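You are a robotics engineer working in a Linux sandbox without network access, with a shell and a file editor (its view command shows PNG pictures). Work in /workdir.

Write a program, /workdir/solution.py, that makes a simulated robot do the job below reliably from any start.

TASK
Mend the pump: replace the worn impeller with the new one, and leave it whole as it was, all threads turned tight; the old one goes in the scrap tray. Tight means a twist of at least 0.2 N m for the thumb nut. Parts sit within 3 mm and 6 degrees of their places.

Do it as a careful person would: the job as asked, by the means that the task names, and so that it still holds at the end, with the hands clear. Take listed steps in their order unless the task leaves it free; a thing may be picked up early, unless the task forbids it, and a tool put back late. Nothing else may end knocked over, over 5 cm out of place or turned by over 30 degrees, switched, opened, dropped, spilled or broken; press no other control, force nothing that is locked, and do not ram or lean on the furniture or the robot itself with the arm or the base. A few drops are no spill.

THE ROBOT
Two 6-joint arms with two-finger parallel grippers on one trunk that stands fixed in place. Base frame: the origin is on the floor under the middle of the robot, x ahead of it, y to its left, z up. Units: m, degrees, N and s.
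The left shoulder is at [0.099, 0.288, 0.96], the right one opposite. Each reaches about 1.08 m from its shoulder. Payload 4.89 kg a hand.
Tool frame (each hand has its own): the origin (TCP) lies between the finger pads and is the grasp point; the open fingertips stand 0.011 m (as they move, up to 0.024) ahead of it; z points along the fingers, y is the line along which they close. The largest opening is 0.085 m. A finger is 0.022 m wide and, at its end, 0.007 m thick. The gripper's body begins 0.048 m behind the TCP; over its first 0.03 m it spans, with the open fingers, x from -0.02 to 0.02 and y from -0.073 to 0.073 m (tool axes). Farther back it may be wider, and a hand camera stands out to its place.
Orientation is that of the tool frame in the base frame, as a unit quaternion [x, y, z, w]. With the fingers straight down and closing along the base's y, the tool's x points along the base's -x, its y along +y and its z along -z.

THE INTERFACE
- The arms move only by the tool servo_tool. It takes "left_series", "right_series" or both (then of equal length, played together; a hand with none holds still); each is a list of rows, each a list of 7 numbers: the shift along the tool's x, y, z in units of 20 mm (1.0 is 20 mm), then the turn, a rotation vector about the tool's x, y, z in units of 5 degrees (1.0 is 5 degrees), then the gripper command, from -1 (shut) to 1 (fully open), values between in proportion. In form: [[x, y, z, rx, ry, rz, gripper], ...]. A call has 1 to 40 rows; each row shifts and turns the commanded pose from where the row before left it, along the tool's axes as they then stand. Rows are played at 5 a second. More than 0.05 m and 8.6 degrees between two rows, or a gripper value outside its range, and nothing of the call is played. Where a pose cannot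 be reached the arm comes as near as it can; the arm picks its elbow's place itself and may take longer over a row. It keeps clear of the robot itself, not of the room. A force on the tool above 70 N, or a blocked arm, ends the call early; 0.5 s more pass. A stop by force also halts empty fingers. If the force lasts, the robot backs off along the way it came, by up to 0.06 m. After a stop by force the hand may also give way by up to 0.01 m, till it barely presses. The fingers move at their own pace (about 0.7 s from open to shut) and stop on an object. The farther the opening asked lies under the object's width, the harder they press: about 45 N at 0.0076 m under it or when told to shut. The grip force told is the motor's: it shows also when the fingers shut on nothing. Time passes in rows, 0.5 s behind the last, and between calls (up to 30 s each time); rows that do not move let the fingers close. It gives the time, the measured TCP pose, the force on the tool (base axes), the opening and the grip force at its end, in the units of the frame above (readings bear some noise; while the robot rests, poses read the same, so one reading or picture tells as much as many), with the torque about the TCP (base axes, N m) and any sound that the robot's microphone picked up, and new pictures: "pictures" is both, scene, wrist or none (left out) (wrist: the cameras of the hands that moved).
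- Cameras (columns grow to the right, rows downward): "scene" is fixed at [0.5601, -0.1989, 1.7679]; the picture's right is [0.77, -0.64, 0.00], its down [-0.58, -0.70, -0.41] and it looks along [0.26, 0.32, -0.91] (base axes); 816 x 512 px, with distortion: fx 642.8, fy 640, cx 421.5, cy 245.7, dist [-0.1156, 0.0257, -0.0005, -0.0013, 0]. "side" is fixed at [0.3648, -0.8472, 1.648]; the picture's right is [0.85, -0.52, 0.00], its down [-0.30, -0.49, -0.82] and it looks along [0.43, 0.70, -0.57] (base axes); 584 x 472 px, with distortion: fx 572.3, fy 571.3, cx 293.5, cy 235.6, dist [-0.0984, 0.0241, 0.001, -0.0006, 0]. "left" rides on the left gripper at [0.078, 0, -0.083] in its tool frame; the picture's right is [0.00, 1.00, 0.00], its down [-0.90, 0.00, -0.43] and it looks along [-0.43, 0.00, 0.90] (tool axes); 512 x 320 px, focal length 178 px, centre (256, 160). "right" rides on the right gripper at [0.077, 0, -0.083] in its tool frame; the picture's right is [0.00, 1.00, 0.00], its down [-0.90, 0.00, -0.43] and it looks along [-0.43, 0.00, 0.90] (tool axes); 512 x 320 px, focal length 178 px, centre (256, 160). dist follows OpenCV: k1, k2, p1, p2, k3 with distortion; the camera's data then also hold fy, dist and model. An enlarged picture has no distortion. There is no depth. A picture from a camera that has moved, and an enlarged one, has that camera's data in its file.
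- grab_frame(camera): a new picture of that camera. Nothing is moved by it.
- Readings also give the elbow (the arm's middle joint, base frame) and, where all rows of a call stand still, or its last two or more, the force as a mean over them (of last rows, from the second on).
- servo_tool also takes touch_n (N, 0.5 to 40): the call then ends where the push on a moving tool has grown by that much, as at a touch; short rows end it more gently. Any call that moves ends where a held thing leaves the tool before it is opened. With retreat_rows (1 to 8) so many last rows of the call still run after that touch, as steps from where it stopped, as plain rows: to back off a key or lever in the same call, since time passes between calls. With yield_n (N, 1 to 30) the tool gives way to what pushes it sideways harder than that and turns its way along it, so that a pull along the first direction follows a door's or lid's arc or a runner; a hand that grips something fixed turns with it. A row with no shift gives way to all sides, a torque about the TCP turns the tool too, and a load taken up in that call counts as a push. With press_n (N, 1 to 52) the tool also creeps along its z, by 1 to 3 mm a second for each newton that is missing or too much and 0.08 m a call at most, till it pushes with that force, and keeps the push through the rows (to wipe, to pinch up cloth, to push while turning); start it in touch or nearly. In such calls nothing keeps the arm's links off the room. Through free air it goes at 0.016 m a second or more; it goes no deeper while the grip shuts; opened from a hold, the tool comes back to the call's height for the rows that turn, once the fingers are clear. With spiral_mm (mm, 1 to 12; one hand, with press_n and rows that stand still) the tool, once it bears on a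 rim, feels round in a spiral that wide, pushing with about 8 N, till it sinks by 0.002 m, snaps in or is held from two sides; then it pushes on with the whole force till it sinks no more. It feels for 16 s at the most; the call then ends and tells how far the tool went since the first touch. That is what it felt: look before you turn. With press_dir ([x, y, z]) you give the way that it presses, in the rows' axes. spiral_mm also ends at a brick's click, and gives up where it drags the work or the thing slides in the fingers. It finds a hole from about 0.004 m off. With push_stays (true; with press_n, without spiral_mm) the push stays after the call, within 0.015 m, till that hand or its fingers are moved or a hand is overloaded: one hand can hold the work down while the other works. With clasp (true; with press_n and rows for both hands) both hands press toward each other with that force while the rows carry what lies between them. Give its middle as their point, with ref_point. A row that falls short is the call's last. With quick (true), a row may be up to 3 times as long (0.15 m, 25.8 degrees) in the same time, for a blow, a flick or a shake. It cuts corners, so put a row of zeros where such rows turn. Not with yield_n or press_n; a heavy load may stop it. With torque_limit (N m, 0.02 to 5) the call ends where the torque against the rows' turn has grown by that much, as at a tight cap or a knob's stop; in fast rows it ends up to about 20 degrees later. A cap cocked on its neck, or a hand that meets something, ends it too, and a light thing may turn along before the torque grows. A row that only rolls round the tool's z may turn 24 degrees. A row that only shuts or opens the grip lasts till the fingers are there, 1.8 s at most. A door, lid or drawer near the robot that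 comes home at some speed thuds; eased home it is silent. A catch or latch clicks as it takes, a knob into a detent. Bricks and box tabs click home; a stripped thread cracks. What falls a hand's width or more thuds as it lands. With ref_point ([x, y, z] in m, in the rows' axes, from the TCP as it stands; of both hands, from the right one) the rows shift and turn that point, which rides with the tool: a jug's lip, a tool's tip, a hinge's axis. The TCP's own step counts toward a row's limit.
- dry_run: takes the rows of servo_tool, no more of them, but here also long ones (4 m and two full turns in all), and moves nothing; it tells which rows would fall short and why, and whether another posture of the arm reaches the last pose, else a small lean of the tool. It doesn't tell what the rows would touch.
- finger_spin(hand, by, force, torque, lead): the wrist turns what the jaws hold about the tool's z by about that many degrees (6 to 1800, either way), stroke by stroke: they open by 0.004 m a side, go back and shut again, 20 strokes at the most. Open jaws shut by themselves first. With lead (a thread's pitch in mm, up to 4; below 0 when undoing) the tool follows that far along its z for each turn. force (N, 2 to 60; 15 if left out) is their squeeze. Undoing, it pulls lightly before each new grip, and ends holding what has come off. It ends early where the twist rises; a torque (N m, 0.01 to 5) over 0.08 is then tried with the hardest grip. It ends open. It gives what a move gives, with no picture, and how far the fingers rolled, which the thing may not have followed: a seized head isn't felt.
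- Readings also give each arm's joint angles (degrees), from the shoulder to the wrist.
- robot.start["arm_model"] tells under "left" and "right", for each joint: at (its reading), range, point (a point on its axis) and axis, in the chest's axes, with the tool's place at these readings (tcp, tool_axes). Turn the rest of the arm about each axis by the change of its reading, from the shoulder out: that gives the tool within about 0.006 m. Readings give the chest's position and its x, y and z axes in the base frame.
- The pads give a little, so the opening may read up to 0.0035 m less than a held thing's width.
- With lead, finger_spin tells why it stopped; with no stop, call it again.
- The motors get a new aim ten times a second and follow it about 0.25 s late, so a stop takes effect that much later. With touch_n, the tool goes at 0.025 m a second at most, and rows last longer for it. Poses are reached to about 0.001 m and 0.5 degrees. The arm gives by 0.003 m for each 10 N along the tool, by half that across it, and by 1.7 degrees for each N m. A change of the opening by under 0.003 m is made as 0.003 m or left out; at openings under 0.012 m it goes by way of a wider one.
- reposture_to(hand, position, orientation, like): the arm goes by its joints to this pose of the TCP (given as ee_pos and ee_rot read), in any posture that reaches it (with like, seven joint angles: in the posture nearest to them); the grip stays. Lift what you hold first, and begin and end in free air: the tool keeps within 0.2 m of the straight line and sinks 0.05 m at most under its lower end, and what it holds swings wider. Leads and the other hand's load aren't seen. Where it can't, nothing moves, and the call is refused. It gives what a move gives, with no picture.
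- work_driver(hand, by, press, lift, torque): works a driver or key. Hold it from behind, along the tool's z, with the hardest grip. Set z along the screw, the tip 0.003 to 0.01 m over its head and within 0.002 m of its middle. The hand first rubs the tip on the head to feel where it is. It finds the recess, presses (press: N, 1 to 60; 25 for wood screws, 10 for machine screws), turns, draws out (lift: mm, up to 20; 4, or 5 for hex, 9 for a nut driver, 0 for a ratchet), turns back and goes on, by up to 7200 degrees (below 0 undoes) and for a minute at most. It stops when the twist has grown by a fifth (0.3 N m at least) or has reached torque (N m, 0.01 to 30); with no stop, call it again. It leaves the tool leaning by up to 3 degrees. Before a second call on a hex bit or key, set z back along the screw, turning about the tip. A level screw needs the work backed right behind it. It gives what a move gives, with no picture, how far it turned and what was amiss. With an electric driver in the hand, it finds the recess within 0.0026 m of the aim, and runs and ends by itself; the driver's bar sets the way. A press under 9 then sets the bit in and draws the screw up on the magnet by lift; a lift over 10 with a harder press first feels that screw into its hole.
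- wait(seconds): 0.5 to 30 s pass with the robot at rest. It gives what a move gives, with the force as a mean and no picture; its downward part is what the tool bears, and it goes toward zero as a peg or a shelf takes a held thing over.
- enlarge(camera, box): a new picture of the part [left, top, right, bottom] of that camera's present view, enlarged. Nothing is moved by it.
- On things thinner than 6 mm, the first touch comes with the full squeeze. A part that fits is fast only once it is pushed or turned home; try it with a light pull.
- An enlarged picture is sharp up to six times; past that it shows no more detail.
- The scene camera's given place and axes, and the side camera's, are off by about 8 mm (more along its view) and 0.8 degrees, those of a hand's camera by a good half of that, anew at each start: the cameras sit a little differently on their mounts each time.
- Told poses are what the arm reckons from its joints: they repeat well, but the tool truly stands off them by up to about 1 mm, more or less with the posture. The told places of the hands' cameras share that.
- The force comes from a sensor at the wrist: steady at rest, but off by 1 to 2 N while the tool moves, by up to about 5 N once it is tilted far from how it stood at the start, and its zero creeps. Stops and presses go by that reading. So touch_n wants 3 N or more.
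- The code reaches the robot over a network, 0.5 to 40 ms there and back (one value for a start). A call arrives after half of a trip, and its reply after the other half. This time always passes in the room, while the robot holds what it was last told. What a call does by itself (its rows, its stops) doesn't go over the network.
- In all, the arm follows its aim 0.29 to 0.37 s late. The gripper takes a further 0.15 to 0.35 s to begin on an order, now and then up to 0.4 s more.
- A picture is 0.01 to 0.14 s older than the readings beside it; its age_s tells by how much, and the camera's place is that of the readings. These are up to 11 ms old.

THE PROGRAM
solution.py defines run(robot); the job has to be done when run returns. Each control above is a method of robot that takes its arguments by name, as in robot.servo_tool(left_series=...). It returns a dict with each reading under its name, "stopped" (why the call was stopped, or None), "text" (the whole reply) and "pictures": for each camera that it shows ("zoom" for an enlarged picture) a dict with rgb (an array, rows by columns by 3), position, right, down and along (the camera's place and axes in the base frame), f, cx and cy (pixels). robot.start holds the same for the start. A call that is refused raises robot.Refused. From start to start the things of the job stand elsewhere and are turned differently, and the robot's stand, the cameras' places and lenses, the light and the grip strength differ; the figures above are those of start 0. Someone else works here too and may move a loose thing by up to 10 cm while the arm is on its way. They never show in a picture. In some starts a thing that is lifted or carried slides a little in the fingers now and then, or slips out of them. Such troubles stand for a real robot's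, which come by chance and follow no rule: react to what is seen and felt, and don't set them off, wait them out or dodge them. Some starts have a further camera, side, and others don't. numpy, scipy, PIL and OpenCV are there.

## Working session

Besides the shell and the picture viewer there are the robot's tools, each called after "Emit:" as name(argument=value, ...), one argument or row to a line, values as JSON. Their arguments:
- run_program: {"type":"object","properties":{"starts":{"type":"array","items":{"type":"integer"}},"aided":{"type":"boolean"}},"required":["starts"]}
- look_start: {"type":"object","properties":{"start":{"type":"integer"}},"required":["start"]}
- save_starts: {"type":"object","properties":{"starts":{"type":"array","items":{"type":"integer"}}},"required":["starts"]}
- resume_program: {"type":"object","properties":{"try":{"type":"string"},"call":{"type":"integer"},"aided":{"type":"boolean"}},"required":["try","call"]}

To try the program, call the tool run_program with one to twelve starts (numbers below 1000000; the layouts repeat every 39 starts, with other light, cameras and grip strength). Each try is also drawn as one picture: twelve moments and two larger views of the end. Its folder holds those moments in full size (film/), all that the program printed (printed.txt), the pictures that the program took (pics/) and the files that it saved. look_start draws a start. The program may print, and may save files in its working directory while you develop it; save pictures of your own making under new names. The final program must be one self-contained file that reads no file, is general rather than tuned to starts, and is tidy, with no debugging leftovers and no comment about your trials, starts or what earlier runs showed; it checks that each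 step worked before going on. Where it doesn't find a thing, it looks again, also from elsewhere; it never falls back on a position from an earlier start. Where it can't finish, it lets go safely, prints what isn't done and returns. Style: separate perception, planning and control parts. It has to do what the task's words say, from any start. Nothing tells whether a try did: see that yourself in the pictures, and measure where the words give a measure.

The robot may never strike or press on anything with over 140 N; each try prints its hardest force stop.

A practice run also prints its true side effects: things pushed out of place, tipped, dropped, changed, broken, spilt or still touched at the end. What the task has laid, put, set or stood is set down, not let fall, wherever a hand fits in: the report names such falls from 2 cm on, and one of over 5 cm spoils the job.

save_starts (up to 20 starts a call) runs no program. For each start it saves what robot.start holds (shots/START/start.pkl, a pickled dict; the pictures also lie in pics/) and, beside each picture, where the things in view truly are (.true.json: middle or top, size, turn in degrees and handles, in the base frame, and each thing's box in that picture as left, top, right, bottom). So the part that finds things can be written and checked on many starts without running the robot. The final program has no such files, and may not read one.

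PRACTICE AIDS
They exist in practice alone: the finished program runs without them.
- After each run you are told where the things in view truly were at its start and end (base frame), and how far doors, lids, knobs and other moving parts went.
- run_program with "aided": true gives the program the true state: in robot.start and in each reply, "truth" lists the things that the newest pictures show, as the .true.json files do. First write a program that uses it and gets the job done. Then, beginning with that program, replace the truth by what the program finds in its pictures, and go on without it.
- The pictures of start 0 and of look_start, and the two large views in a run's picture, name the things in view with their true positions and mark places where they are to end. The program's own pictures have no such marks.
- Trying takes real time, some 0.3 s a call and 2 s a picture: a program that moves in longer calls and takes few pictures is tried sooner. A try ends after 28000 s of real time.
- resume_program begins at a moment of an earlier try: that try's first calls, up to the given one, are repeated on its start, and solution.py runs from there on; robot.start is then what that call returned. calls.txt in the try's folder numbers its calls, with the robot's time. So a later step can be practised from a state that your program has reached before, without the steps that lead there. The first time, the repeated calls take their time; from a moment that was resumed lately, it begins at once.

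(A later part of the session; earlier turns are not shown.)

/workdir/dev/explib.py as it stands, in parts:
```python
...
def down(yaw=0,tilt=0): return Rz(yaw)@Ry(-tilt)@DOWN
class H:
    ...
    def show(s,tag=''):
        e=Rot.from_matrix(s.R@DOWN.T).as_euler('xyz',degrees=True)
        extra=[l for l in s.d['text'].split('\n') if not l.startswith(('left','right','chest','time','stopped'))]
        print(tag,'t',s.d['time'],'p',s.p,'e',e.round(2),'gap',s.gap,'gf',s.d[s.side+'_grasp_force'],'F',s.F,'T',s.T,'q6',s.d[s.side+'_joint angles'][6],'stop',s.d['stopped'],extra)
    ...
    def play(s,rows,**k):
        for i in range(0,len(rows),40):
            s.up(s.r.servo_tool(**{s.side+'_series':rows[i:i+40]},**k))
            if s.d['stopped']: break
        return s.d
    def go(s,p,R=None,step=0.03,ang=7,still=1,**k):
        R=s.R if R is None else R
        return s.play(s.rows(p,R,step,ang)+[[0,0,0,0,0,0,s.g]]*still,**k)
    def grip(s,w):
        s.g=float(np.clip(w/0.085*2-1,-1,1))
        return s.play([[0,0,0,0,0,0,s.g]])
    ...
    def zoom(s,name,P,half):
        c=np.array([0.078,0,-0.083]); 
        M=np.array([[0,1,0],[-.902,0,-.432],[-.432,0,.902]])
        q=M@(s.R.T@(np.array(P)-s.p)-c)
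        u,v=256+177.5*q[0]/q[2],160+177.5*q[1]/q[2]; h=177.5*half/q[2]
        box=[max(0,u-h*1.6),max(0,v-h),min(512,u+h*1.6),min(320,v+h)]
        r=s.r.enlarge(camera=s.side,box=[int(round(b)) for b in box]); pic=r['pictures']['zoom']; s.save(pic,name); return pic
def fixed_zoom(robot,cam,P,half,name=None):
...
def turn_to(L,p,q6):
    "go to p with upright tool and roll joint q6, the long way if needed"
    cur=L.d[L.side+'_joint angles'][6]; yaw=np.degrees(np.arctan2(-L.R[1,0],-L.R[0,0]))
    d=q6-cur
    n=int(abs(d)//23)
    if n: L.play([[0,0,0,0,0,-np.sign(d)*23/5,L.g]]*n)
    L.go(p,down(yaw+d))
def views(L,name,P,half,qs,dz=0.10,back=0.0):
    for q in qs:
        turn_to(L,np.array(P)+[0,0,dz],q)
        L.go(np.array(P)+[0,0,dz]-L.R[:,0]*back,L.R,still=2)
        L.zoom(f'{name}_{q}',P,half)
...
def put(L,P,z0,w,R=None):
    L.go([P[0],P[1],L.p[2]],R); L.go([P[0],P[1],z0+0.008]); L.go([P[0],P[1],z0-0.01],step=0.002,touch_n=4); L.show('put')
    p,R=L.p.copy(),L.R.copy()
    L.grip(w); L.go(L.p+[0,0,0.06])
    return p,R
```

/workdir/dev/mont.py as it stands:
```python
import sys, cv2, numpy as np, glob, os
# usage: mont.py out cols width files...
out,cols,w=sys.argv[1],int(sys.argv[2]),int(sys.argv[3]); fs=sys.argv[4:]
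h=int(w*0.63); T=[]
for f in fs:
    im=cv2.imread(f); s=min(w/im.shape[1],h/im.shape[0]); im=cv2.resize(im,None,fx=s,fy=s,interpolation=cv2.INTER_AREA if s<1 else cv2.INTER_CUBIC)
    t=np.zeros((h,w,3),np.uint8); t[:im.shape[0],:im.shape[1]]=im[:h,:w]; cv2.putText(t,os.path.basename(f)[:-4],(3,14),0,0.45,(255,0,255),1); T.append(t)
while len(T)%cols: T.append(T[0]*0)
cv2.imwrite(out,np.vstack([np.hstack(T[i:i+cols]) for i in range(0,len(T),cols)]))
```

```bash
cd /workdir; cat runs/006_start1/printed.txt | cut -c1-200; ls runs/006_start1/pics/*.png | wc -l; tail -3 runs/006_start1/calls.txt
```

```text
rolled t 34.9 p [0.8347 0.1205 0.8322] e [ -0.11  -0.02 156.35] gap 0.0261 gf 43.2 F [ 2.8  2.4 -4.4] T [-0.01  0.07 -0.03] q6 168.3 stop None []
rolled t 43.6 p [0.8348 0.1205 0.8337] e [ -0.11  -0.02 156.35] gap 0.0264 gf 41.2 F [ 1.5  2.1 -4.3] T [ 0.06 -0.13 -0.01] q6 168.2 stop None []
rolled t 52.3 p [0.8346 0.1208 0.8351] e [ -0.11  -0.02 156.35] gap 0.0267 gf 41.6 F [ 1.8  1.7 -3.2] T [ 0.08  0.   -0.01] q6 168.2 stop None []
rolled t 61.0 p [0.8347 0.1207 0.8365] e [  0.02  -0.11 156.1 ] gap 0.0267 gf 44.7 F [ 1.6  2.2 -4.8] T [ 0.01  0.04 -0.01] q6 167.9 stop None []
rolled t 69.9 p [0.8346 0.1206 0.838 ] e [ -0.22  -0.05 155.87] gap 0.0264 gf 43.0 F [ 1.4  2.4 -5.2] T [0.01 0.02 0.  ] q6 167.8 stop None []
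rolled t 78.8 p [0.8348 0.1207 0.8394] e [ -0.22  -0.05 156.46] gap 0.0261 gf 39.1 F [ 2.3  1.7 -3. ] T [ 0.05  0.03 -0.02] q6 168.3 stop None []
rolled t 87.7 p [0.8346 0.1202 0.8425] e [ -0.09  -0.14 156.1 ] gap 0.0264 gf 41.4 F [ 0.3 -0.6 -0.4] T [ 0.07  0.05 -0.01] q6 168.0 stop None []
put t 98.9 p [0.8004 0.3003 0.7582] e [0.   0.23 0.  ] gap 0.0264 gf 40.6 F [ 0.5 -0.1  1.4] T [0.01 0.07 0.01] q6 -1.1 stop stopped in row 7 (left hand): the force on the tool changed by as much as w
rolled t 116.2 p [0.8348 0.0007 0.8313] e [  0.03  -0.11 148.42] gap 0.0267 gf 40.4 F [ 1.2  1.8 -3.6] T [ 0.04  0.   -0.01] q6 168.1 stop None []
rolled t 125.3 p [0.8348 0.0007 0.8329] e [ -0.14   0.08 148.31] gap 0.0267 gf 45.1 F [ 0.9  0.5 -5.7] T [-0.05  0.09  0.03] q6 168.0 stop None []
rolled t 134.0 p [0.8351 0.0006 0.8347] e [  0.     0.   148.42] gap 0.0267 gf 45.1 F [ 2.2  1.9 -3.7] T [-0.04 -0.01 -0.02] q6 168.1 stop None []
rolled t 142.7 p [0.8352 0.0004 0.8357] e [ -0.25   0.05 148.31] gap 0.0264 gf 43.5 F [ 0.6  0.1 -5.2] T [ 0.02  0.08 -0.01] q6 168.1 stop None []
rolled t 151.6 p [0.835  0.0005 0.8373] e [ -0.44  -0.12 148.42] gap 0.0261 gf 39.5 F [ 0.8  2.9 -2.3] T [ 0.02 -0.11  0.01] q6 168.2 stop None []
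rolled t 160.6 p [0.8351 0.0006 0.8387] e [  0.03  -0.11 148.42] gap 0.0267 gf 41.9 F [ 2.4  2.3 -3.1] T [-0.06  0.08 -0.02] q6 168.1 stop None []
rolled t 169.7 p [0.8348 0.0003 0.8426] e [ -0.25   0.05 148.42] gap 0.0267 gf 45.1 F [ 0.   0.1 -0.6] T [-0.03  0.01 -0.01] q6 168.1 stop None []
put t 182.3 p [0.7998 0.3599 0.7576] e [-0.23 -0.   -0.23] gap 0.0267 gf 44.8 F [0.5 0.4 0.6] T [-0.05  0.04  0.01] q6 -6.0 stop stopped in row 7 (left hand): the force on the tool changed by as much 
cover down t 215.3 p [0.8349 0.0601 0.847 ] e [0. 0. 0.] gap 0.0604 gf 0.0 F [-0.1  0.8  0. ] T [-0.11  0.    0.02] q6 15.9 stop None []
cover grip t 216.8 p [0.8349 0.0601 0.8469] e [-0.11  0.    0.  ] gap 0.0419 gf 44.9 F [0.2 0.4 0.2] T [-0.08  0.01 -0.01] q6 15.9 stop None []
lift t 218.5 p [0.8347 0.0598 0.8507] e [0. 0. 0.] gap 0.0419 gf 44.8 F [ 0.   0.8 -0.8] T [-0.12  0.01  0.  ] q6 15.9 stop None []
lift t 220.2 p [0.8347 0.06   0.8545] e [0. 0. 0.] gap 0.0419 gf 45.3 F [ 0.5 -0.2 -0.8] T [ 0.01  0.07 -0.01] q6 15.9 stop None []
lift t 221.9 p [0.8346 0.06   0.8585] e [0. 0. 0.] gap 0.0419 gf 44.7 F [ 0.1  0.1 -0.2] T [-0.01  0.02 -0.01] q6 15.9 stop None []
lift t 223.8 p [0.8348 0.06   0.8986] e [0. 0. 0.] gap 0.0419 gf 44.5 F [ 0.   0.2 -1. ] T [-0.04 -0.01 -0.01] q6 15.9 stop None []
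put t 230.3 p [0.7201 0.2797 0.7759] e [0. 0. 0.] gap 0.0419 gf 45.1 F [0.9 0.  0.5] T [-0.05  0.08 -0.02] q6 0.6 stop stopped in row 7 (left hand): the force on the tool changed by as much as was ask
plate down t 255.9 p [0.8355 0.0602 0.8219] e [-0.11 -0.11  0.34] gap 0.0505 gf 0.0 F [0.1 0.1 0.3] T [-0.02  0.02  0.  ] q6 16.1 stop None []
plate grip t 257.4 p [0.8355 0.0602 0.8221] e [-0.11 -0.11  0.34] gap 0.03 gf 44.7 F [0.2 0.2 1.1] T [-0.04  0.05  0.01] q6 16.1 stop None []
lift t 259.1 p [0.8355 0.0601 0.8255] e [-0.11 -0.11  0.34] gap 0.03 gf 44.9 F [ 0.4  0.1 -0.4] T [-0.03  0.07  0.  ] q6 16.1 stop None []
lift t 260.8 p [0.8356 0.0601 0.8295] e [-0.11 -0.11  0.34] gap 0.03 gf 44.5 F [ 0.   0.2 -0.6] T [-0.04  0.02 -0.01] q6 16.1 stop None []
lift t 262.5 p [0.8356 0.0603 0.8337] e [-0.11 -0.11  0.34] gap 0.03 gf 44.8 F [ 0.3  0.6 -0.6] T [-0.08  0.05 -0.02] q6 16.1 stop None []
lift t 264.6 p [0.8351 0.0594 0.8833] e [-0.11 -0.11  0.34] gap 0.03 gf 45.4 F [ 0.3  0.5 -0.2] T [-0.07  0.04 -0.01] q6 16.2 stop None []
put t 271.8 p [0.7201 0.4204 0.7597] e [ 0.   -0.11 -0.11] gap 0.03 gf 44.5 F [0.5 0.2 1. ] T [-0.02  0.07  0.  ] q6 -11.9 stop stopped in row 7 (left hand): the force on the tool changed by as much a
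real 445.44643235206604
29
141 292.7 s servo_tool
142 292.7 s enlarge
143 292.7 s enlarge
```

```bash
cd /workdir; ls runs/006_start1/pics/*.png | xargs -n1 basename | tr '\n' ' '; python3 dev/mont.py dev/m.png 3 600 $(ls runs/006_start1/pics/*.png | tail -12)
```

```text
000_left.png 000_right.png 000_scene.png 000_side.png 002_left.png 006_zoom.png 011_zoom.png 015_zoom.png 020_zoom.png 025_zoom.png 049_zoom.png 087_zoom.png 092_zoom.png 099_zoom.png 103_zoom.png 107_zoom.png 113_zoom.png 119_zoom.png 120_zoom.png 132_zoom.png 136_zoom.png 141_zoom.png 142_zoom.png 152_zoom.png 153_zoom.png 165_zoom.png 169_zoom.png 174_zoom.png 175_zoom.png 
```

View /workdir/dev/m.png

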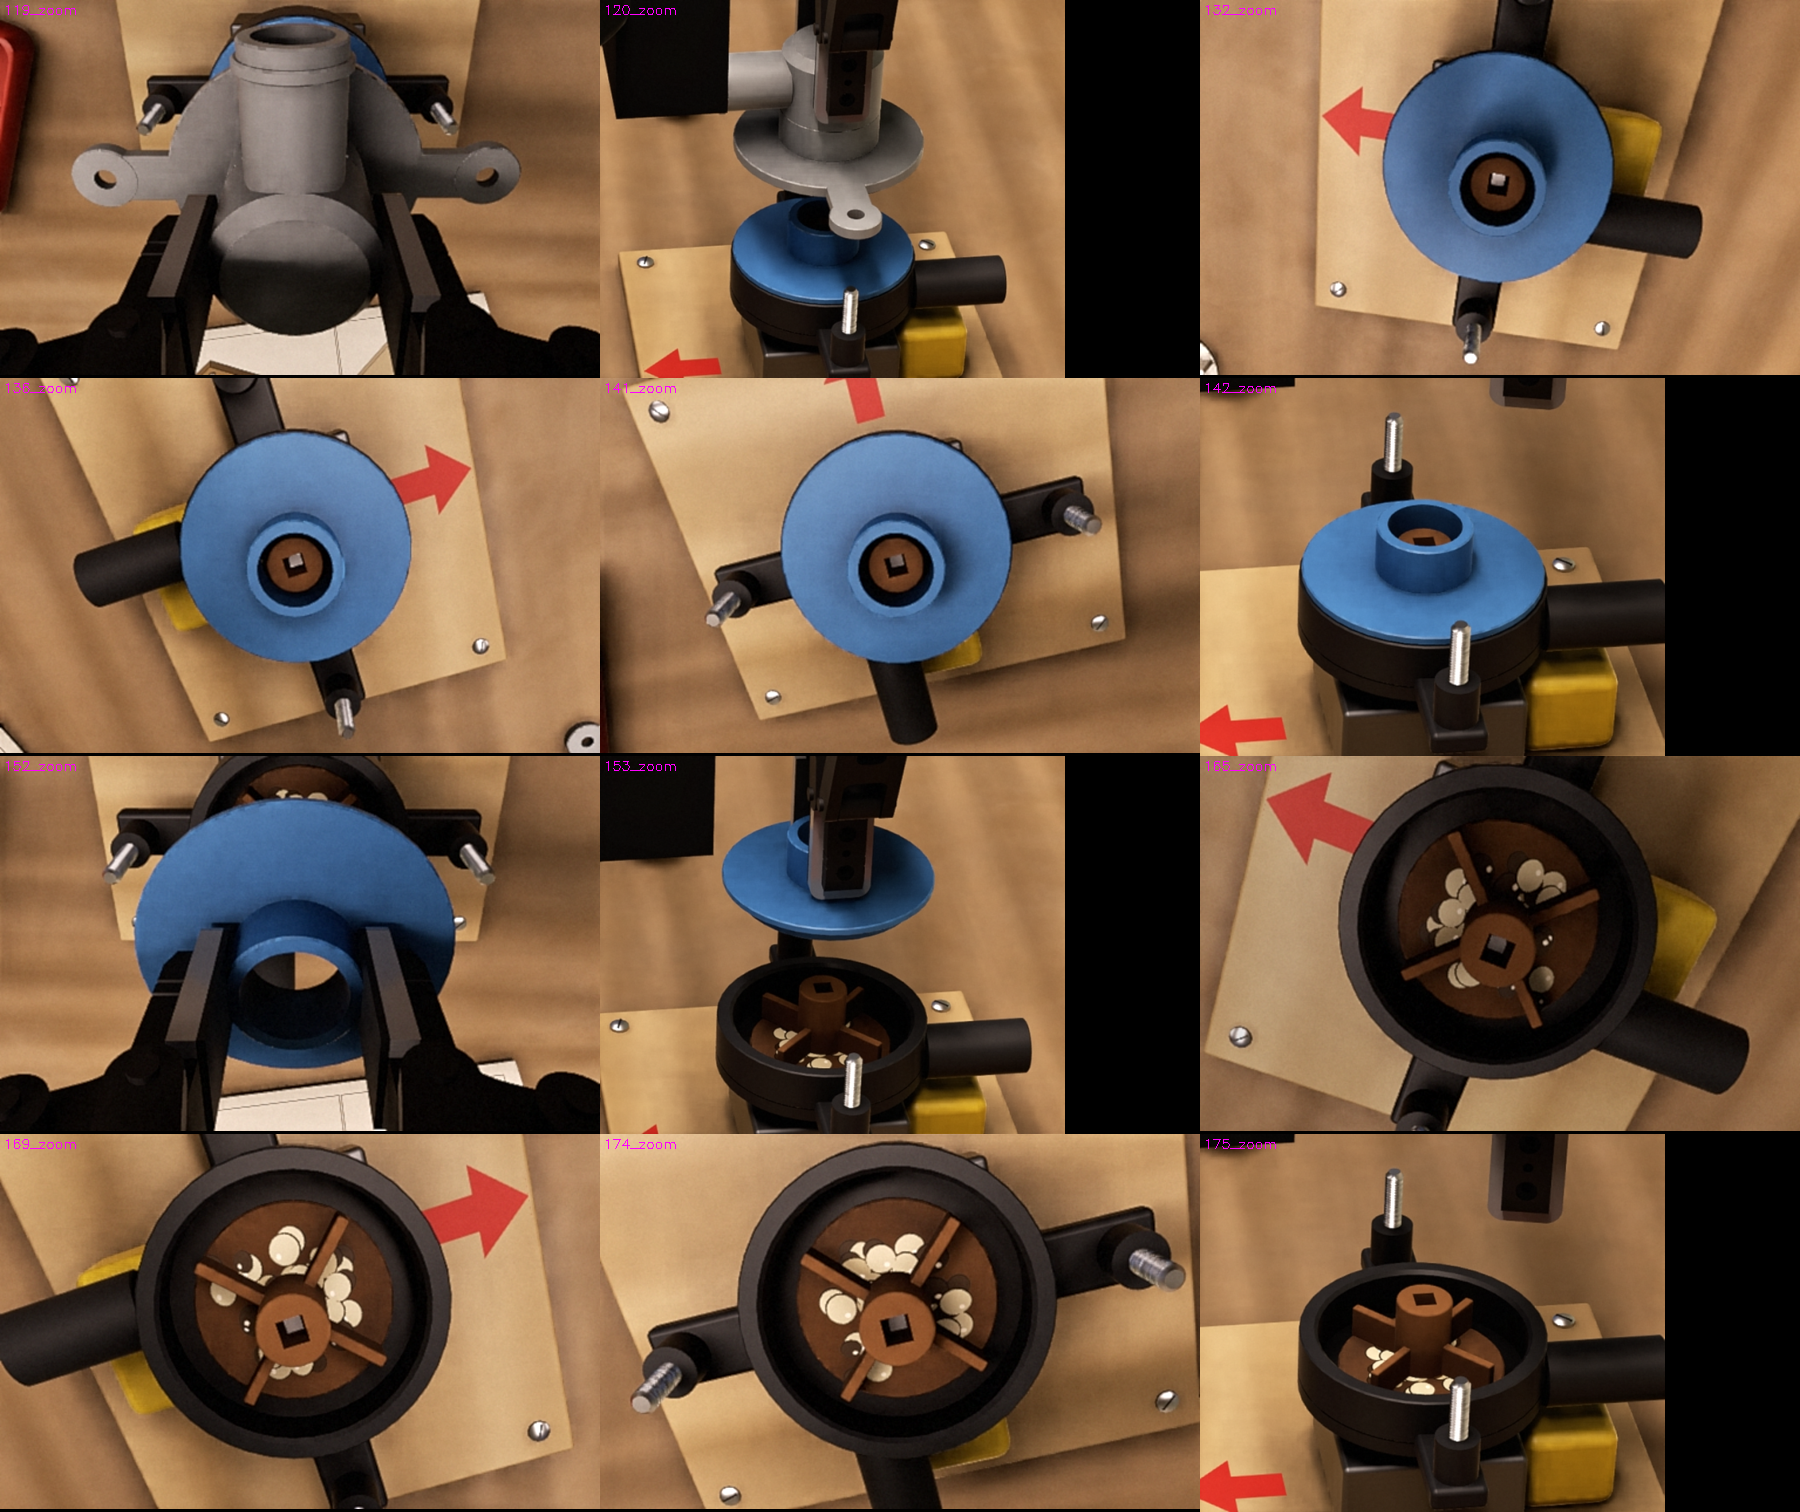

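```bash
cd /workdir; cat > dev/e5.py <<'EOF'
def lower(L,P,z_end,tag,n=6):
    L.go([P[0],P[1],z_end],step=0.002,touch_n=n); L.show(tag)
def run(robot):
    t0=time.time()
    L=H(robot,'left'); C=np.array([0.835,0.06,0.80])
    L.grip(0.032)
    L.go(C+[0,0,0.06],down(0)); L.go(C+[0,0,0.018],down(0),step=0.005,touch_n=6); L.show('old down')
    L.grip(0.005); L.show('old grip')
    L.zoom('old_hand0',L.p+[0,0,-0.025],0.04)
    for k in range(5):
        L.go(L.p+[0,0,0.004],step=0.002,still=2); L.show('lift')
    L.go(L.p+[0,0,0.04],step=0.01); L.show('lift')
    L.zoom('old_hand1',L.p+[0,0,-0.025],0.04)
    put(L,[0.69,0.10],0.766,0.034,down(0))
    views(L,'oldt',[0.69,0.10,0.74],0.04,[90,0],dz=0.08,back=0.02)
    L.go(L.p+[0,0,0.08])
    views(L,'shaft',C+[0,0,-0.01],0.045,[-80,90,0],dz=0.08,back=0.02)
    fixed_zoom(robot,'side',C,0.045)
    N=np.array([0.673,-0.09,0.725])
    L.go(N+[0,0,0.17])
    views(L,'new',N+[0,0,0.015],0.04,[-80,90,0],dz=0.08,back=0.02)
    L.go(N+[0,0,0.08],down(-26)); L.go(N+[0,0,0.041],down(-26),step=0.005,touch_n=6); L.show('new down')
    L.grip(0.005); L.show('new grip')
    L.go(L.p+[0,0,0.12]); L.go(C+[0,0,0.08],down(0)); L.zoom('new_hand',L.p+[0,0,-0.025],0.04)
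    L.go(C+[0,0,0.05],down(0),still=2); L.show('above')
    lower(L,C,0.812,'new in')
    fixed_zoom(robot,'side',C,0.045)
    if L.p[2]>0.822:
        L.play([[0,0,0,0,0,0,L.g]]*3,press_n=12,spiral_mm=3); L.show('spiral'); print(L.d['text'][-400:])
    L.play([[0,0,0,0,0,0,L.g]]*6,press_n=15); L.show('press')
    L.grip(0.032); L.go(L.p+[0,0,0.07]); L.zoom('new_in',C,0.045)
    # plate
    P=np.array([0.72,0.42,0.7597]); L.grip(0.05)
    L.go(P+[0,0,0.13],down(0)); views(L,'platet',[.72,.42,.74],0.05,[0],dz=0.09,back=0.02)
    L.go(P+[0,0,0.04],down(0)); L.go(P,step=0.01); L.grip(0.015); L.go(P+[0,0,0.12]); L.go(C+[0,0,0.08]); L.go(C+[0,0,0.04],still=2)
    lower(L,C,0.815,'plate in')
    L.play([[0,0,0,0,0,0,L.g]]*6,press_n=15); L.show('press')
    L.grip(0.05); L.go(L.p+[0,0,0.07]); L.zoom('plate_in',C,0.05)
    # cover
    P=np.array([0.72,0.2797,0.776]); L.grip(0.06)
    L.go(P+[0,0,0.13],down(0)); views(L,'covert',[.72,.28,.74],0.065,[0],dz=0.12,back=0.02)
    L.go(P+[0,0,0.05],down(0)); L.go(P,step=0.01); L.grip(0.03); L.go(P+[0,0,0.13]); L.go(C+[0,0,0.10]); L.go(C+[0,0,0.075],still=2)
    lower(L,C,0.84,'cover in')
    L.play([[0,0,0,0,0,0,L.g]]*6,press_n=15); L.show('press')
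    L.grip(0.06); L.go(L.p+[0,0,0.07]); L.zoom('cover_in',C,0.065)
    # nut
    P=np.array([0.799,0.299,0.7565]); L.grip(0.04)
    L.go(P+[0,0,0.15],down(0)); L.go(P+[0,0,0.03]); L.go(P,step=0.01); L.grip(0.016); L.go(P+[0,0,0.12])
    S=C+[0,0.06,0]
    L.go(S+[0,0,0.07]); turn_to(L,S+[0,0,0.055],168); L.go(S+[0,0,0.05],still=2)
    L.zoom('nut_over',L.p+[0,0,-0.025],0.025)
    lower(L,S,0.83,'nut on',4)
    fixed_zoom(robot,'side',S+[0,0,0.02],0.03)
    print('real',time.time()-t0)
EOF
cat dev/explib.py dev/e5.py > solution.py
```

```text
(no output)
```

Emit:
resume_program(
  try="006_start1",
  call=141,
)

```text
start 1: the program ran to its end; ended at 453 s after 113 calls; force stops 0; side effects: pump nut0 is still touched; picture: runs/007_start1/film.png
truly, at the start (base frame, m): new impeller middle [0.673, -0.09, 0.739], turned -26.0 degrees; pump cover middle [0.829, 0.06, 0.821], turned -90.0 degrees; thumb nut middle [0.835, 0.12, 0.809], turned -90.0 degrees; thumb nut middle [0.835, 0.0, 0.809], turned -90.0 degrees; scrap tray top [0.855, -0.158, 0.729], turned 157.0 degrees; scrap tray middle [0.855, -0.158, 0.737], turned 157.0 degrees
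truly, at the end (base frame, m): new impeller middle [0.835, 0.059, 0.791], turned -1.0 degrees; pump cover middle [0.828, 0.06, 0.821], turned -90.0 degrees; thumb nut middle [0.835, 0.12, 0.815], turned 100.0 degrees; worn impeller middle [0.69, 0.099, 0.739], turned -90.0 degrees; scrap tray top [0.855, -0.158, 0.729], turned 157.0 degrees; scrap tray middle [0.855, -0.158, 0.737], turned 157.0 degrees; leaflet middle [1.137, 0.003, 0.858], turned -80.0 degrees; hose clamps box middle [1.205, 0.35, 0.75], turned -78.0 degrees
 p [0.8351 0.0599 0.8777] e [ 0.23  0.11 -0.11] gap 0.0182 gf 45.2 F [ 0.3  0.6 -0.7] T [-0.11  0.05 -0.01] q6 15.9 stop None []
put t 316.2 p [0.6899 0.0997 0.7663] e [ 0.11 -0.23  0.34] gap 0.0182 gf 44.7 F [0.  0.2 0.1] T [-0.03  0.    0.  ] q6 16.3 stop stopped in row 7 (left hand): the force on the tool changed by as much as was asked; the commanded pose now lies on the row's line, as far along as the tool got []
new down t 361.4 p [ 0.6737 -0.0901  0.7665] e [  0.14  -0.09 -26.13] gap 0.0343 gf 0.0 F [0.5 0.2 0.3] T [-0.02  0.07  0.  ] q6 4.0 stop None []
new grip t 362.9 p [ 0.6737 -0.0901  0.7667] e [  0.14  -0.09 -25.65] gap 0.0182 gf 45.2 F [0.4 0.1 0.5] T [-0.01  0.08  0.  ] q6 4.5 stop None []
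above t 368.4 p [0.8348 0.0595 0.8501] e [ 0.11 -0.34  0.11] gap 0.0182 gf 45.1 F [ 0.5  0.2 -0.1] T [-0.03  0.08  0.  ] q6 16.1 stop None []
new in t 373.1 p [0.835  0.06   0.8185] e [ 0.11 -0.34  0.11] gap 0.0182 gf 44.8 F [-0.2  0.3  0.5] T [-0.01 -0.03 -0.01] q6 16.1 stop stopped in row 21 (left hand): the force on the tool changed by as much as was asked; the commanded pose now lies on the row's line, as far along as the tool got []
press t 375.1 p [0.835  0.06   0.8185] e [ 0.23 -0.34  0.11] gap 0.0182 gf 45.1 F [-4.   1.9 14.3] T [0.02 0.06 0.01] q6 16.1 stop None []
plate in t 400.9 p [0.836  0.0601 0.8215] e [-0.11  0.23  0.11] gap 0.03 gf 45.1 F [0.6 0.2 1.1] T [-0.03  0.03  0.  ] q6 15.9 stop stopped in row 14 (left hand): the force on the tool changed by as much as was asked; the commanded pose now lies on the row's line, as far along as the tool got []
press t 402.8 p [0.8362 0.06   0.8215] e [-0.11  0.    0.  ] gap 0.03 gf 45.4 F [-3.7  1.3 15.7] T [ 0.03  0.3  -0.02] q6 15.9 stop None []
cover in t 428.1 p [0.8346 0.0601 0.8471] e [ 0.23 -0.11 -0.46] gap 0.0419 gf 44.6 F [ 0.2 -0.2  1.1] T [ 0.01 -0.06 -0.02] q6 15.5 stop stopped in row 18 (left hand): the force on the tool changed by as much as was asked; the commanded pose now lies on the row's line, as far along as the tool got []
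press t 430.0 p [0.8347 0.0601 0.8471] e [ 0.34 -0.34 -0.34] gap 0.0419 gf 44.5 F [-2.3  1.1 13.9] T [0.02 0.28 0.06] q6 15.6 stop None []
nut on t 452.8 p [0.8358 0.1201 0.8387] e [ -0.18  -0.27 156.35] gap 0.0264 gf 43.3 F [ 0.3 -0.3  0.3] T [ 0.07 -0.03  0.  ] q6 168.3 stop stopped in row 9 (left hand): the force on the tool changed by as much as was asked; the commanded pose now lies on the row's line, as far along as the tool got []
real 183.0650532245636
```

```bash
cd /workdir; cat runs/007_start1/printed.txt | cut -c1-170; tail -3 runs/007_start1/calls.txt
```

```text
old down t 298.4 p [0.8353 0.0597 0.8181] e [ 0.23  0.11 -0.11] gap 0.0317 gf 0.1 F [ 0.5  0.  -0.4] T [-0.01  0.08  0.01] q6 15.9 stop None []
old grip t 299.9 p [0.8353 0.0597 0.8181] e [ 0.23  0.11 -0.11] gap 0.0182 gf 44.9 F [ 0.8  0.3 -0.2] T [-0.01  0.13  0.01] q6 15.9 stop None []
lift t 301.7 p [0.8355 0.0599 0.8217] e [ 0.23  0.11 -0.11] gap 0.0182 gf 44.6 F [ 0.6 -0.3 -0.5] T [0.04 0.09 0.  ] q6 15.9 stop None []
lift t 303.4 p [0.8352 0.0598 0.826 ] e [ 0.23  0.11 -0.11] gap 0.0182 gf 44.9 F [ 0.6  0.5 -0.1] T [-0.08  0.1  -0.01] q6 15.9 stop None []
lift t 305.1 p [0.8356 0.06   0.8298] e [ 0.23  0.11 -0.11] gap 0.0182 gf 44.6 F [ 0.3 -0.1 -0.5] T [ 0.01  0.05 -0.01] q6 15.9 stop None []
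lift t 306.8 p [0.8354 0.0598 0.8336] e [ 0.23  0.11 -0.11] gap 0.0182 gf 44.6 F [ 0.2 -0.4 -0.3] T [ 0.04  0.03 -0.01] q6 15.9 stop None []
lift t 308.5 p [0.8353 0.0597 0.8378] e [ 0.23  0.11 -0.11] gap 0.0182 gf 44.4 F [ 0.7 -0.5 -1.2] T [ 0.06  0.1  -0.02] q6 15.9 stop None []
lift t 310.4 p [0.8351 0.0599 0.8777] e [ 0.23  0.11 -0.11] gap 0.0182 gf 45.2 F [ 0.3  0.6 -0.7] T [-0.11  0.05 -0.01] q6 15.9 stop None []
put t 316.2 p [0.6899 0.0997 0.7663] e [ 0.11 -0.23  0.34] gap 0.0182 gf 44.7 F [0.  0.2 0.1] T [-0.03  0.    0.  ] q6 16.3 stop stopped in row 7 (left hand): the force o
new down t 361.4 p [ 0.6737 -0.0901  0.7665] e [  0.14  -0.09 -26.13] gap 0.0343 gf 0.0 F [0.5 0.2 0.3] T [-0.02  0.07  0.  ] q6 4.0 stop None []
new grip t 362.9 p [ 0.6737 -0.0901  0.7667] e [  0.14  -0.09 -25.65] gap 0.0182 gf 45.2 F [0.4 0.1 0.5] T [-0.01  0.08  0.  ] q6 4.5 stop None []
above t 368.4 p [0.8348 0.0595 0.8501] e [ 0.11 -0.34  0.11] gap 0.0182 gf 45.1 F [ 0.5  0.2 -0.1] T [-0.03  0.08  0.  ] q6 16.1 stop None []
new in t 373.1 p [0.835  0.06   0.8185] e [ 0.11 -0.34  0.11] gap 0.0182 gf 44.8 F [-0.2  0.3  0.5] T [-0.01 -0.03 -0.01] q6 16.1 stop stopped in row 21 (left hand): the 
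press t 375.1 p [0.835  0.06   0.8185] e [ 0.23 -0.34  0.11] gap 0.0182 gf 45.1 F [-4.   1.9 14.3] T [0.02 0.06 0.01] q6 16.1 stop None []
plate in t 400.9 p [0.836  0.0601 0.8215] e [-0.11  0.23  0.11] gap 0.03 gf 45.1 F [0.6 0.2 1.1] T [-0.03  0.03  0.  ] q6 15.9 stop stopped in row 14 (left hand): the for
press t 402.8 p [0.8362 0.06   0.8215] e [-0.11  0.    0.  ] gap 0.03 gf 45.4 F [-3.7  1.3 15.7] T [ 0.03  0.3  -0.02] q6 15.9 stop None []
cover in t 428.1 p [0.8346 0.0601 0.8471] e [ 0.23 -0.11 -0.46] gap 0.0419 gf 44.6 F [ 0.2 -0.2  1.1] T [ 0.01 -0.06 -0.02] q6 15.5 stop stopped in row 18 (left hand): th
press t 430.0 p [0.8347 0.0601 0.8471] e [ 0.34 -0.34 -0.34] gap 0.0419 gf 44.5 F [-2.3  1.1 13.9] T [0.02 0.28 0.06] q6 15.6 stop None []
nut on t 452.8 p [0.8358 0.1201 0.8387] e [ -0.18  -0.27 156.35] gap 0.0264 gf 43.3 F [ 0.3 -0.3  0.3] T [ 0.07 -0.03  0.  ] q6 168.3 stop stopped in row 9 (left hand): t
real 183.0650532245636
252 452.8 s servo_tool
253 452.8 s grab_frame
254 452.8 s enlarge
```

```bash
cd /workdir; python3 dev/mont.py dev/m.png 4 480 $(ls runs/007_start1/pics/*_zoom.png | tail -20)
```

```text
(no output)
```

View /workdir/dev/m.png

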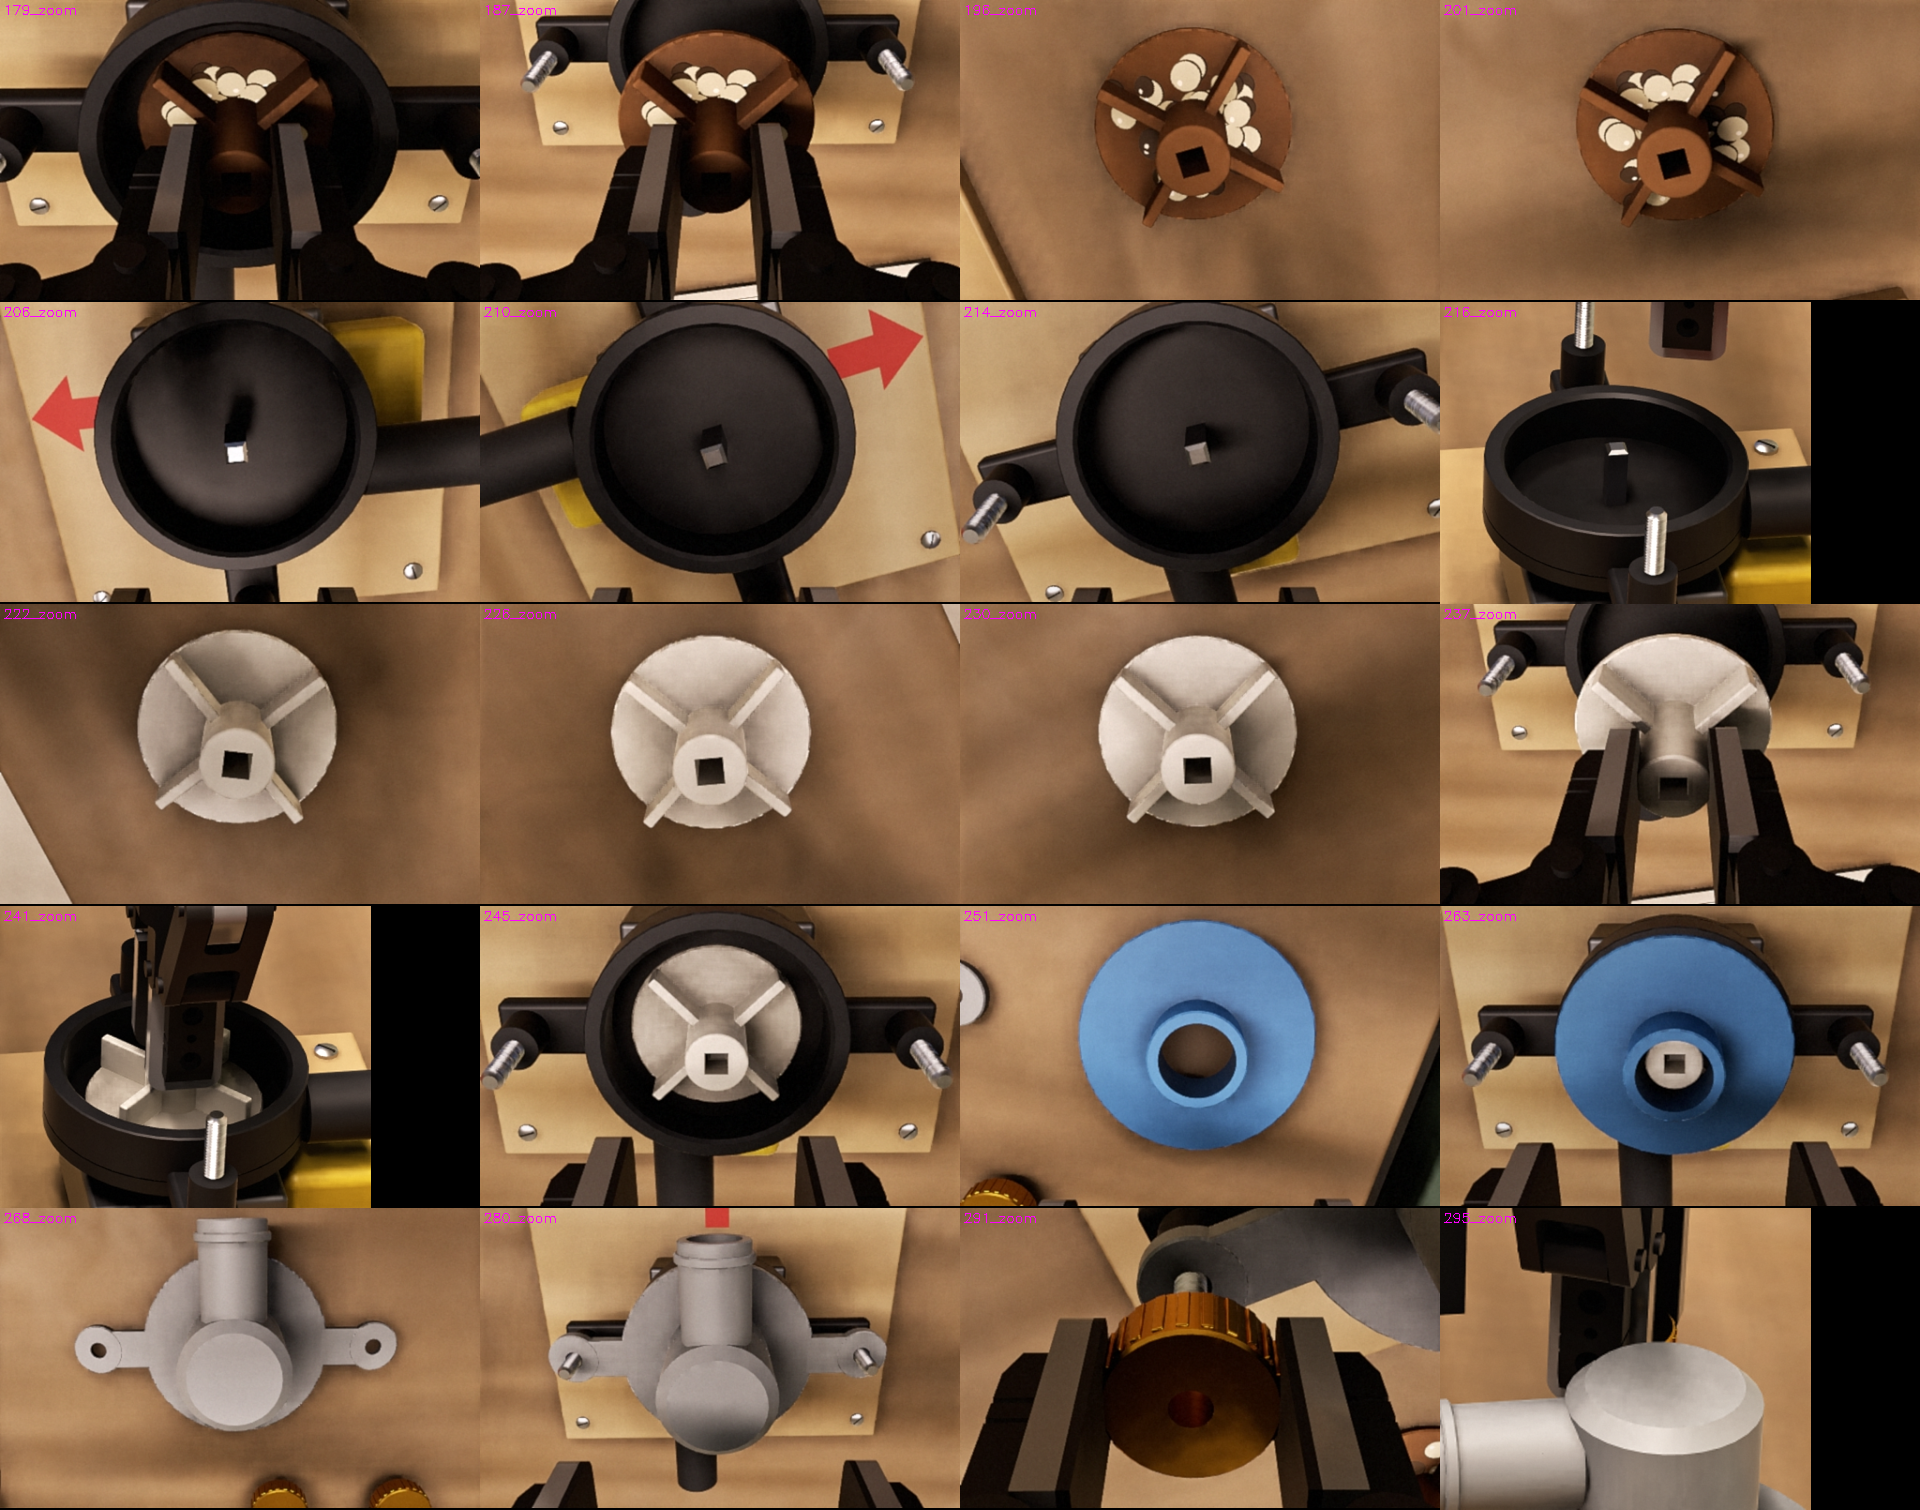

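```bash
cd /workdir; grep -n " 87\.\| 78\." runs/006_start1/calls.txt; cat > dev/e6.py <<'EOF'
def run(robot):
    t0=time.time()
    L=H(robot,'left'); L.g=gs=0.016/0.085*2-1; go=0.036/0.085*2-1
    S=L.p.copy(); Z=[0,0,0,0,0,0,gs]
    # capture range
    for off in [(0,0),(0.001,0),(0.002,0),(0,-0.002),(0.003,0),(0,0)]:
        L.go(S+[off[0],off[1],0.008],step=0.01,still=2)
        L.go(L.p+[0,0,-0.018],step=0.002,touch_n=4); L.show(f'off {off}')
        L.go(L.p+[0,0,0.01],step=0.01)
    L.go(L.p+[0,0,-0.02],step=0.002,touch_n=4); L.show('on')
    for i in range(5):
        pre=[[0,0,0.05,0,0,0,gs]] if i==0 else [[0,0,0.05,0,0,0,gs],[0,0,0,0,0,0,go]]+[[0,0,0,0,0,-336/14/5,go]]*14+[Z]
        L.play(pre+[[0,0,0.9/20/14,0,0,336/14/5,gs]]*14+[Z]*2); L.show('rolled')
        L.play([[0,0,-0.1 if i==0 else -0.05,0,0,0,gs]]+[Z]*2); L.show('pull')
    L.play([[0,0,0.05,0,0,0,gs],[0,0,0,0,0,0,go]]+[[0,0,0,0,0,-336/14/5,go]]*14+[Z]*3); L.show('back')
    for k in range(2):
        for j in range(16):
            L.play([[0,0,0.9/20/17,0,0,20/5,gs]]+[Z]*2); L.show('step')
            if 'crack' in L.d['text']: return
        L.play([[0,0,0,0,0,0,go]]+[[0,0,0,0,0,-320/14/5,go]]*14+[Z]*3); L.show('back')
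EOF
cat dev/explib.py dev/e6.py > solution.py
```

```text
31:31 78.8 s servo_tool
32:32 87.7 s servo_tool
```

Emit:
resume_program(
  try="006_start1",
  call=32,
)

```text
start 1: the program ran to its end; ended at 220 s after 64 calls; force stops 0; side effects: pump nut0 is still touched; picture: runs/008_start1/film.png
truly, at the start (base frame, m): new impeller middle [0.673, -0.09, 0.739], turned -26.0 degrees; pump cover middle [0.829, 0.06, 0.821], turned -90.0 degrees; thumb nut middle [0.835, 0.12, 0.809], turned -90.0 degrees; thumb nut middle [0.835, 0.0, 0.809], turned -90.0 degrees; scrap tray top [0.855, -0.158, 0.729], turned 157.0 degrees; scrap tray middle [0.855, -0.158, 0.737], turned 157.0 degrees
truly, at the end (base frame, m): new impeller middle [0.673, -0.09, 0.739], turned -26.0 degrees; pump cover middle [0.829, 0.06, 0.821], turned -90.0 degrees; thumb nut middle [0.835, 0.12, 0.809], turned -6.0 degrees; thumb nut middle [0.835, 0.0, 0.809], turned -90.0 degrees; scrap tray top [0.855, -0.158, 0.729], turned 157.0 degrees; scrap tray middle [0.855, -0.158, 0.737], turned 157.0 degrees; leaflet middle [1.137, 0.003, 0.858], turned -80.0 degrees; hose clamps box middle [1.205, 0.35, 0.75], turned -78.0 degrees
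0.22 156.23] gap 0.0267 gf 43.0 F [0.9 2.6 0.2] T [-0.01 -0.03  0.02] q6 168.1 stop None []
step t 194.2 p [0.8349 0.1209 0.8323] e [ -0.04   0.11 136.46] gap 0.0267 gf 42.7 F [1.2 1.3 0.5] T [-0.06  0.09  0.02] q6 148.2 stop None []
step t 195.6 p [0.8351 0.121  0.8322] e [ -0.06   0.1  115.99] gap 0.0267 gf 42.5 F [2.4 2.8 0. ] T [0.   0.08 0.04] q6 127.8 stop None []
step t 196.9 p [0.8353 0.1212 0.8322] e [ 0.    0.   96.16] gap 0.0267 gf 42.6 F [2.  2.9 0.2] T [-0.04  0.01  0.05] q6 107.9 stop None []
step t 198.2 p [0.8356 0.1212 0.8321] e [ 0.09 -0.07 76.51] gap 0.0267 gf 42.5 F [3.  2.5 2.3] T [0.   0.13 0.06] q6 88.3 stop None []
step t 199.5 p [0.8358 0.121  0.8321] e [ 0.15 -0.21 56.31] gap 0.0267 gf 42.9 F [5.4 0.3 1.6] T [0.04 0.08 0.08] q6 68.2 stop None []
step t 200.8 p [0.8361 0.1207 0.8319] e [ 0.11 -0.04 36.36] gap 0.0267 gf 42.1 F [4.9 0.2 1.3] T [ 0.22 -0.09  0.09] q6 48.2 stop None []
step t 202.1 p [0.8361 0.1204 0.8319] e [ 0.08 -0.24 16.44] gap 0.0267 gf 42.6 F [4.8 0.4 1.7] T [-0.04  0.03  0.09] q6 28.3 stop None []
step t 203.4 p [0.8361 0.1202 0.8318] e [ 0.12 -0.23 -3.67] gap 0.0267 gf 42.1 F [4.6 1.1 2.2] T [ 0.16 -0.04  0.1 ] q6 8.2 stop None []
step t 204.7 p [0.8361 0.1202 0.8319] e [  0.09  -0.45 -23.65] gap 0.0267 gf 42.4 F [ 2.9 -0.8  0.9] T [-0.1  -0.15  0.15] q6 -11.7 stop None []
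step t 206.1 p [0.836  0.12   0.8318] e [  0.08  -0.21 -43.33] gap 0.0267 gf 42.7 F [ 3.1 -0.7  1.9] T [-0.07 -0.02  0.21] q6 -31.5 stop None []
step t 207.4 p [0.8359 0.1198 0.8318] e [  0.16  -0.04 -63.34] gap 0.0267 gf 42.7 F [ 3.5 -1.2  1.9] T [-0.06 -0.05  0.24] q6 -51.5 stop None []
step t 208.8 p [0.8353 0.1208 0.8315] e [  0.41   0.06 -83.84] gap 0.0264 gf 41.1 F [5.4 1.3 1.2] T [-0.03  0.01  0.09] q6 -71.9 stop None []
step t 210.1 p [0.8355 0.1209 0.8314] e [   0.32    0.04 -103.32] gap 0.0261 gf 40.4 F [7.  0.2 0.2] T [0.01 0.11 0.29] q6 -91.4 stop None []
step t 211.4 p [0.8354 0.1204 0.8314] e [   0.26    0.25 -123.03] gap 0.0264 gf 40.0 F [ 4.6 -0.6  2.7] T [0.07 0.13 0.41] q6 -111.1 stop None []
step t 212.7 p [0.8348 0.1198 0.831 ] e [   0.18    0.18 -143.38] gap 0.0267 gf 42.1 F [ 3.5 -1.6  1. ] T [-0.06  0.06  0.21] q6 -131.6 stop None []
step t 214.0 p [0.8343 0.1198 0.8307] e [  -0.02   -0.11 -163.2 ] gap 0.0267 gf 41.3 F [-1.1 -0.1  1.1] T [0.18 0.02 0.34] q6 -151.3 stop None []
back t 219.9 p [0.8349 0.1207 0.8302] e [ -0.11  -0.02 156.35] gap 0.0267 gf 45.1 F [ 1.9  1.2 -0.3] T [-0.14  0.14 -0.02] q6 168.2 stop None []
```

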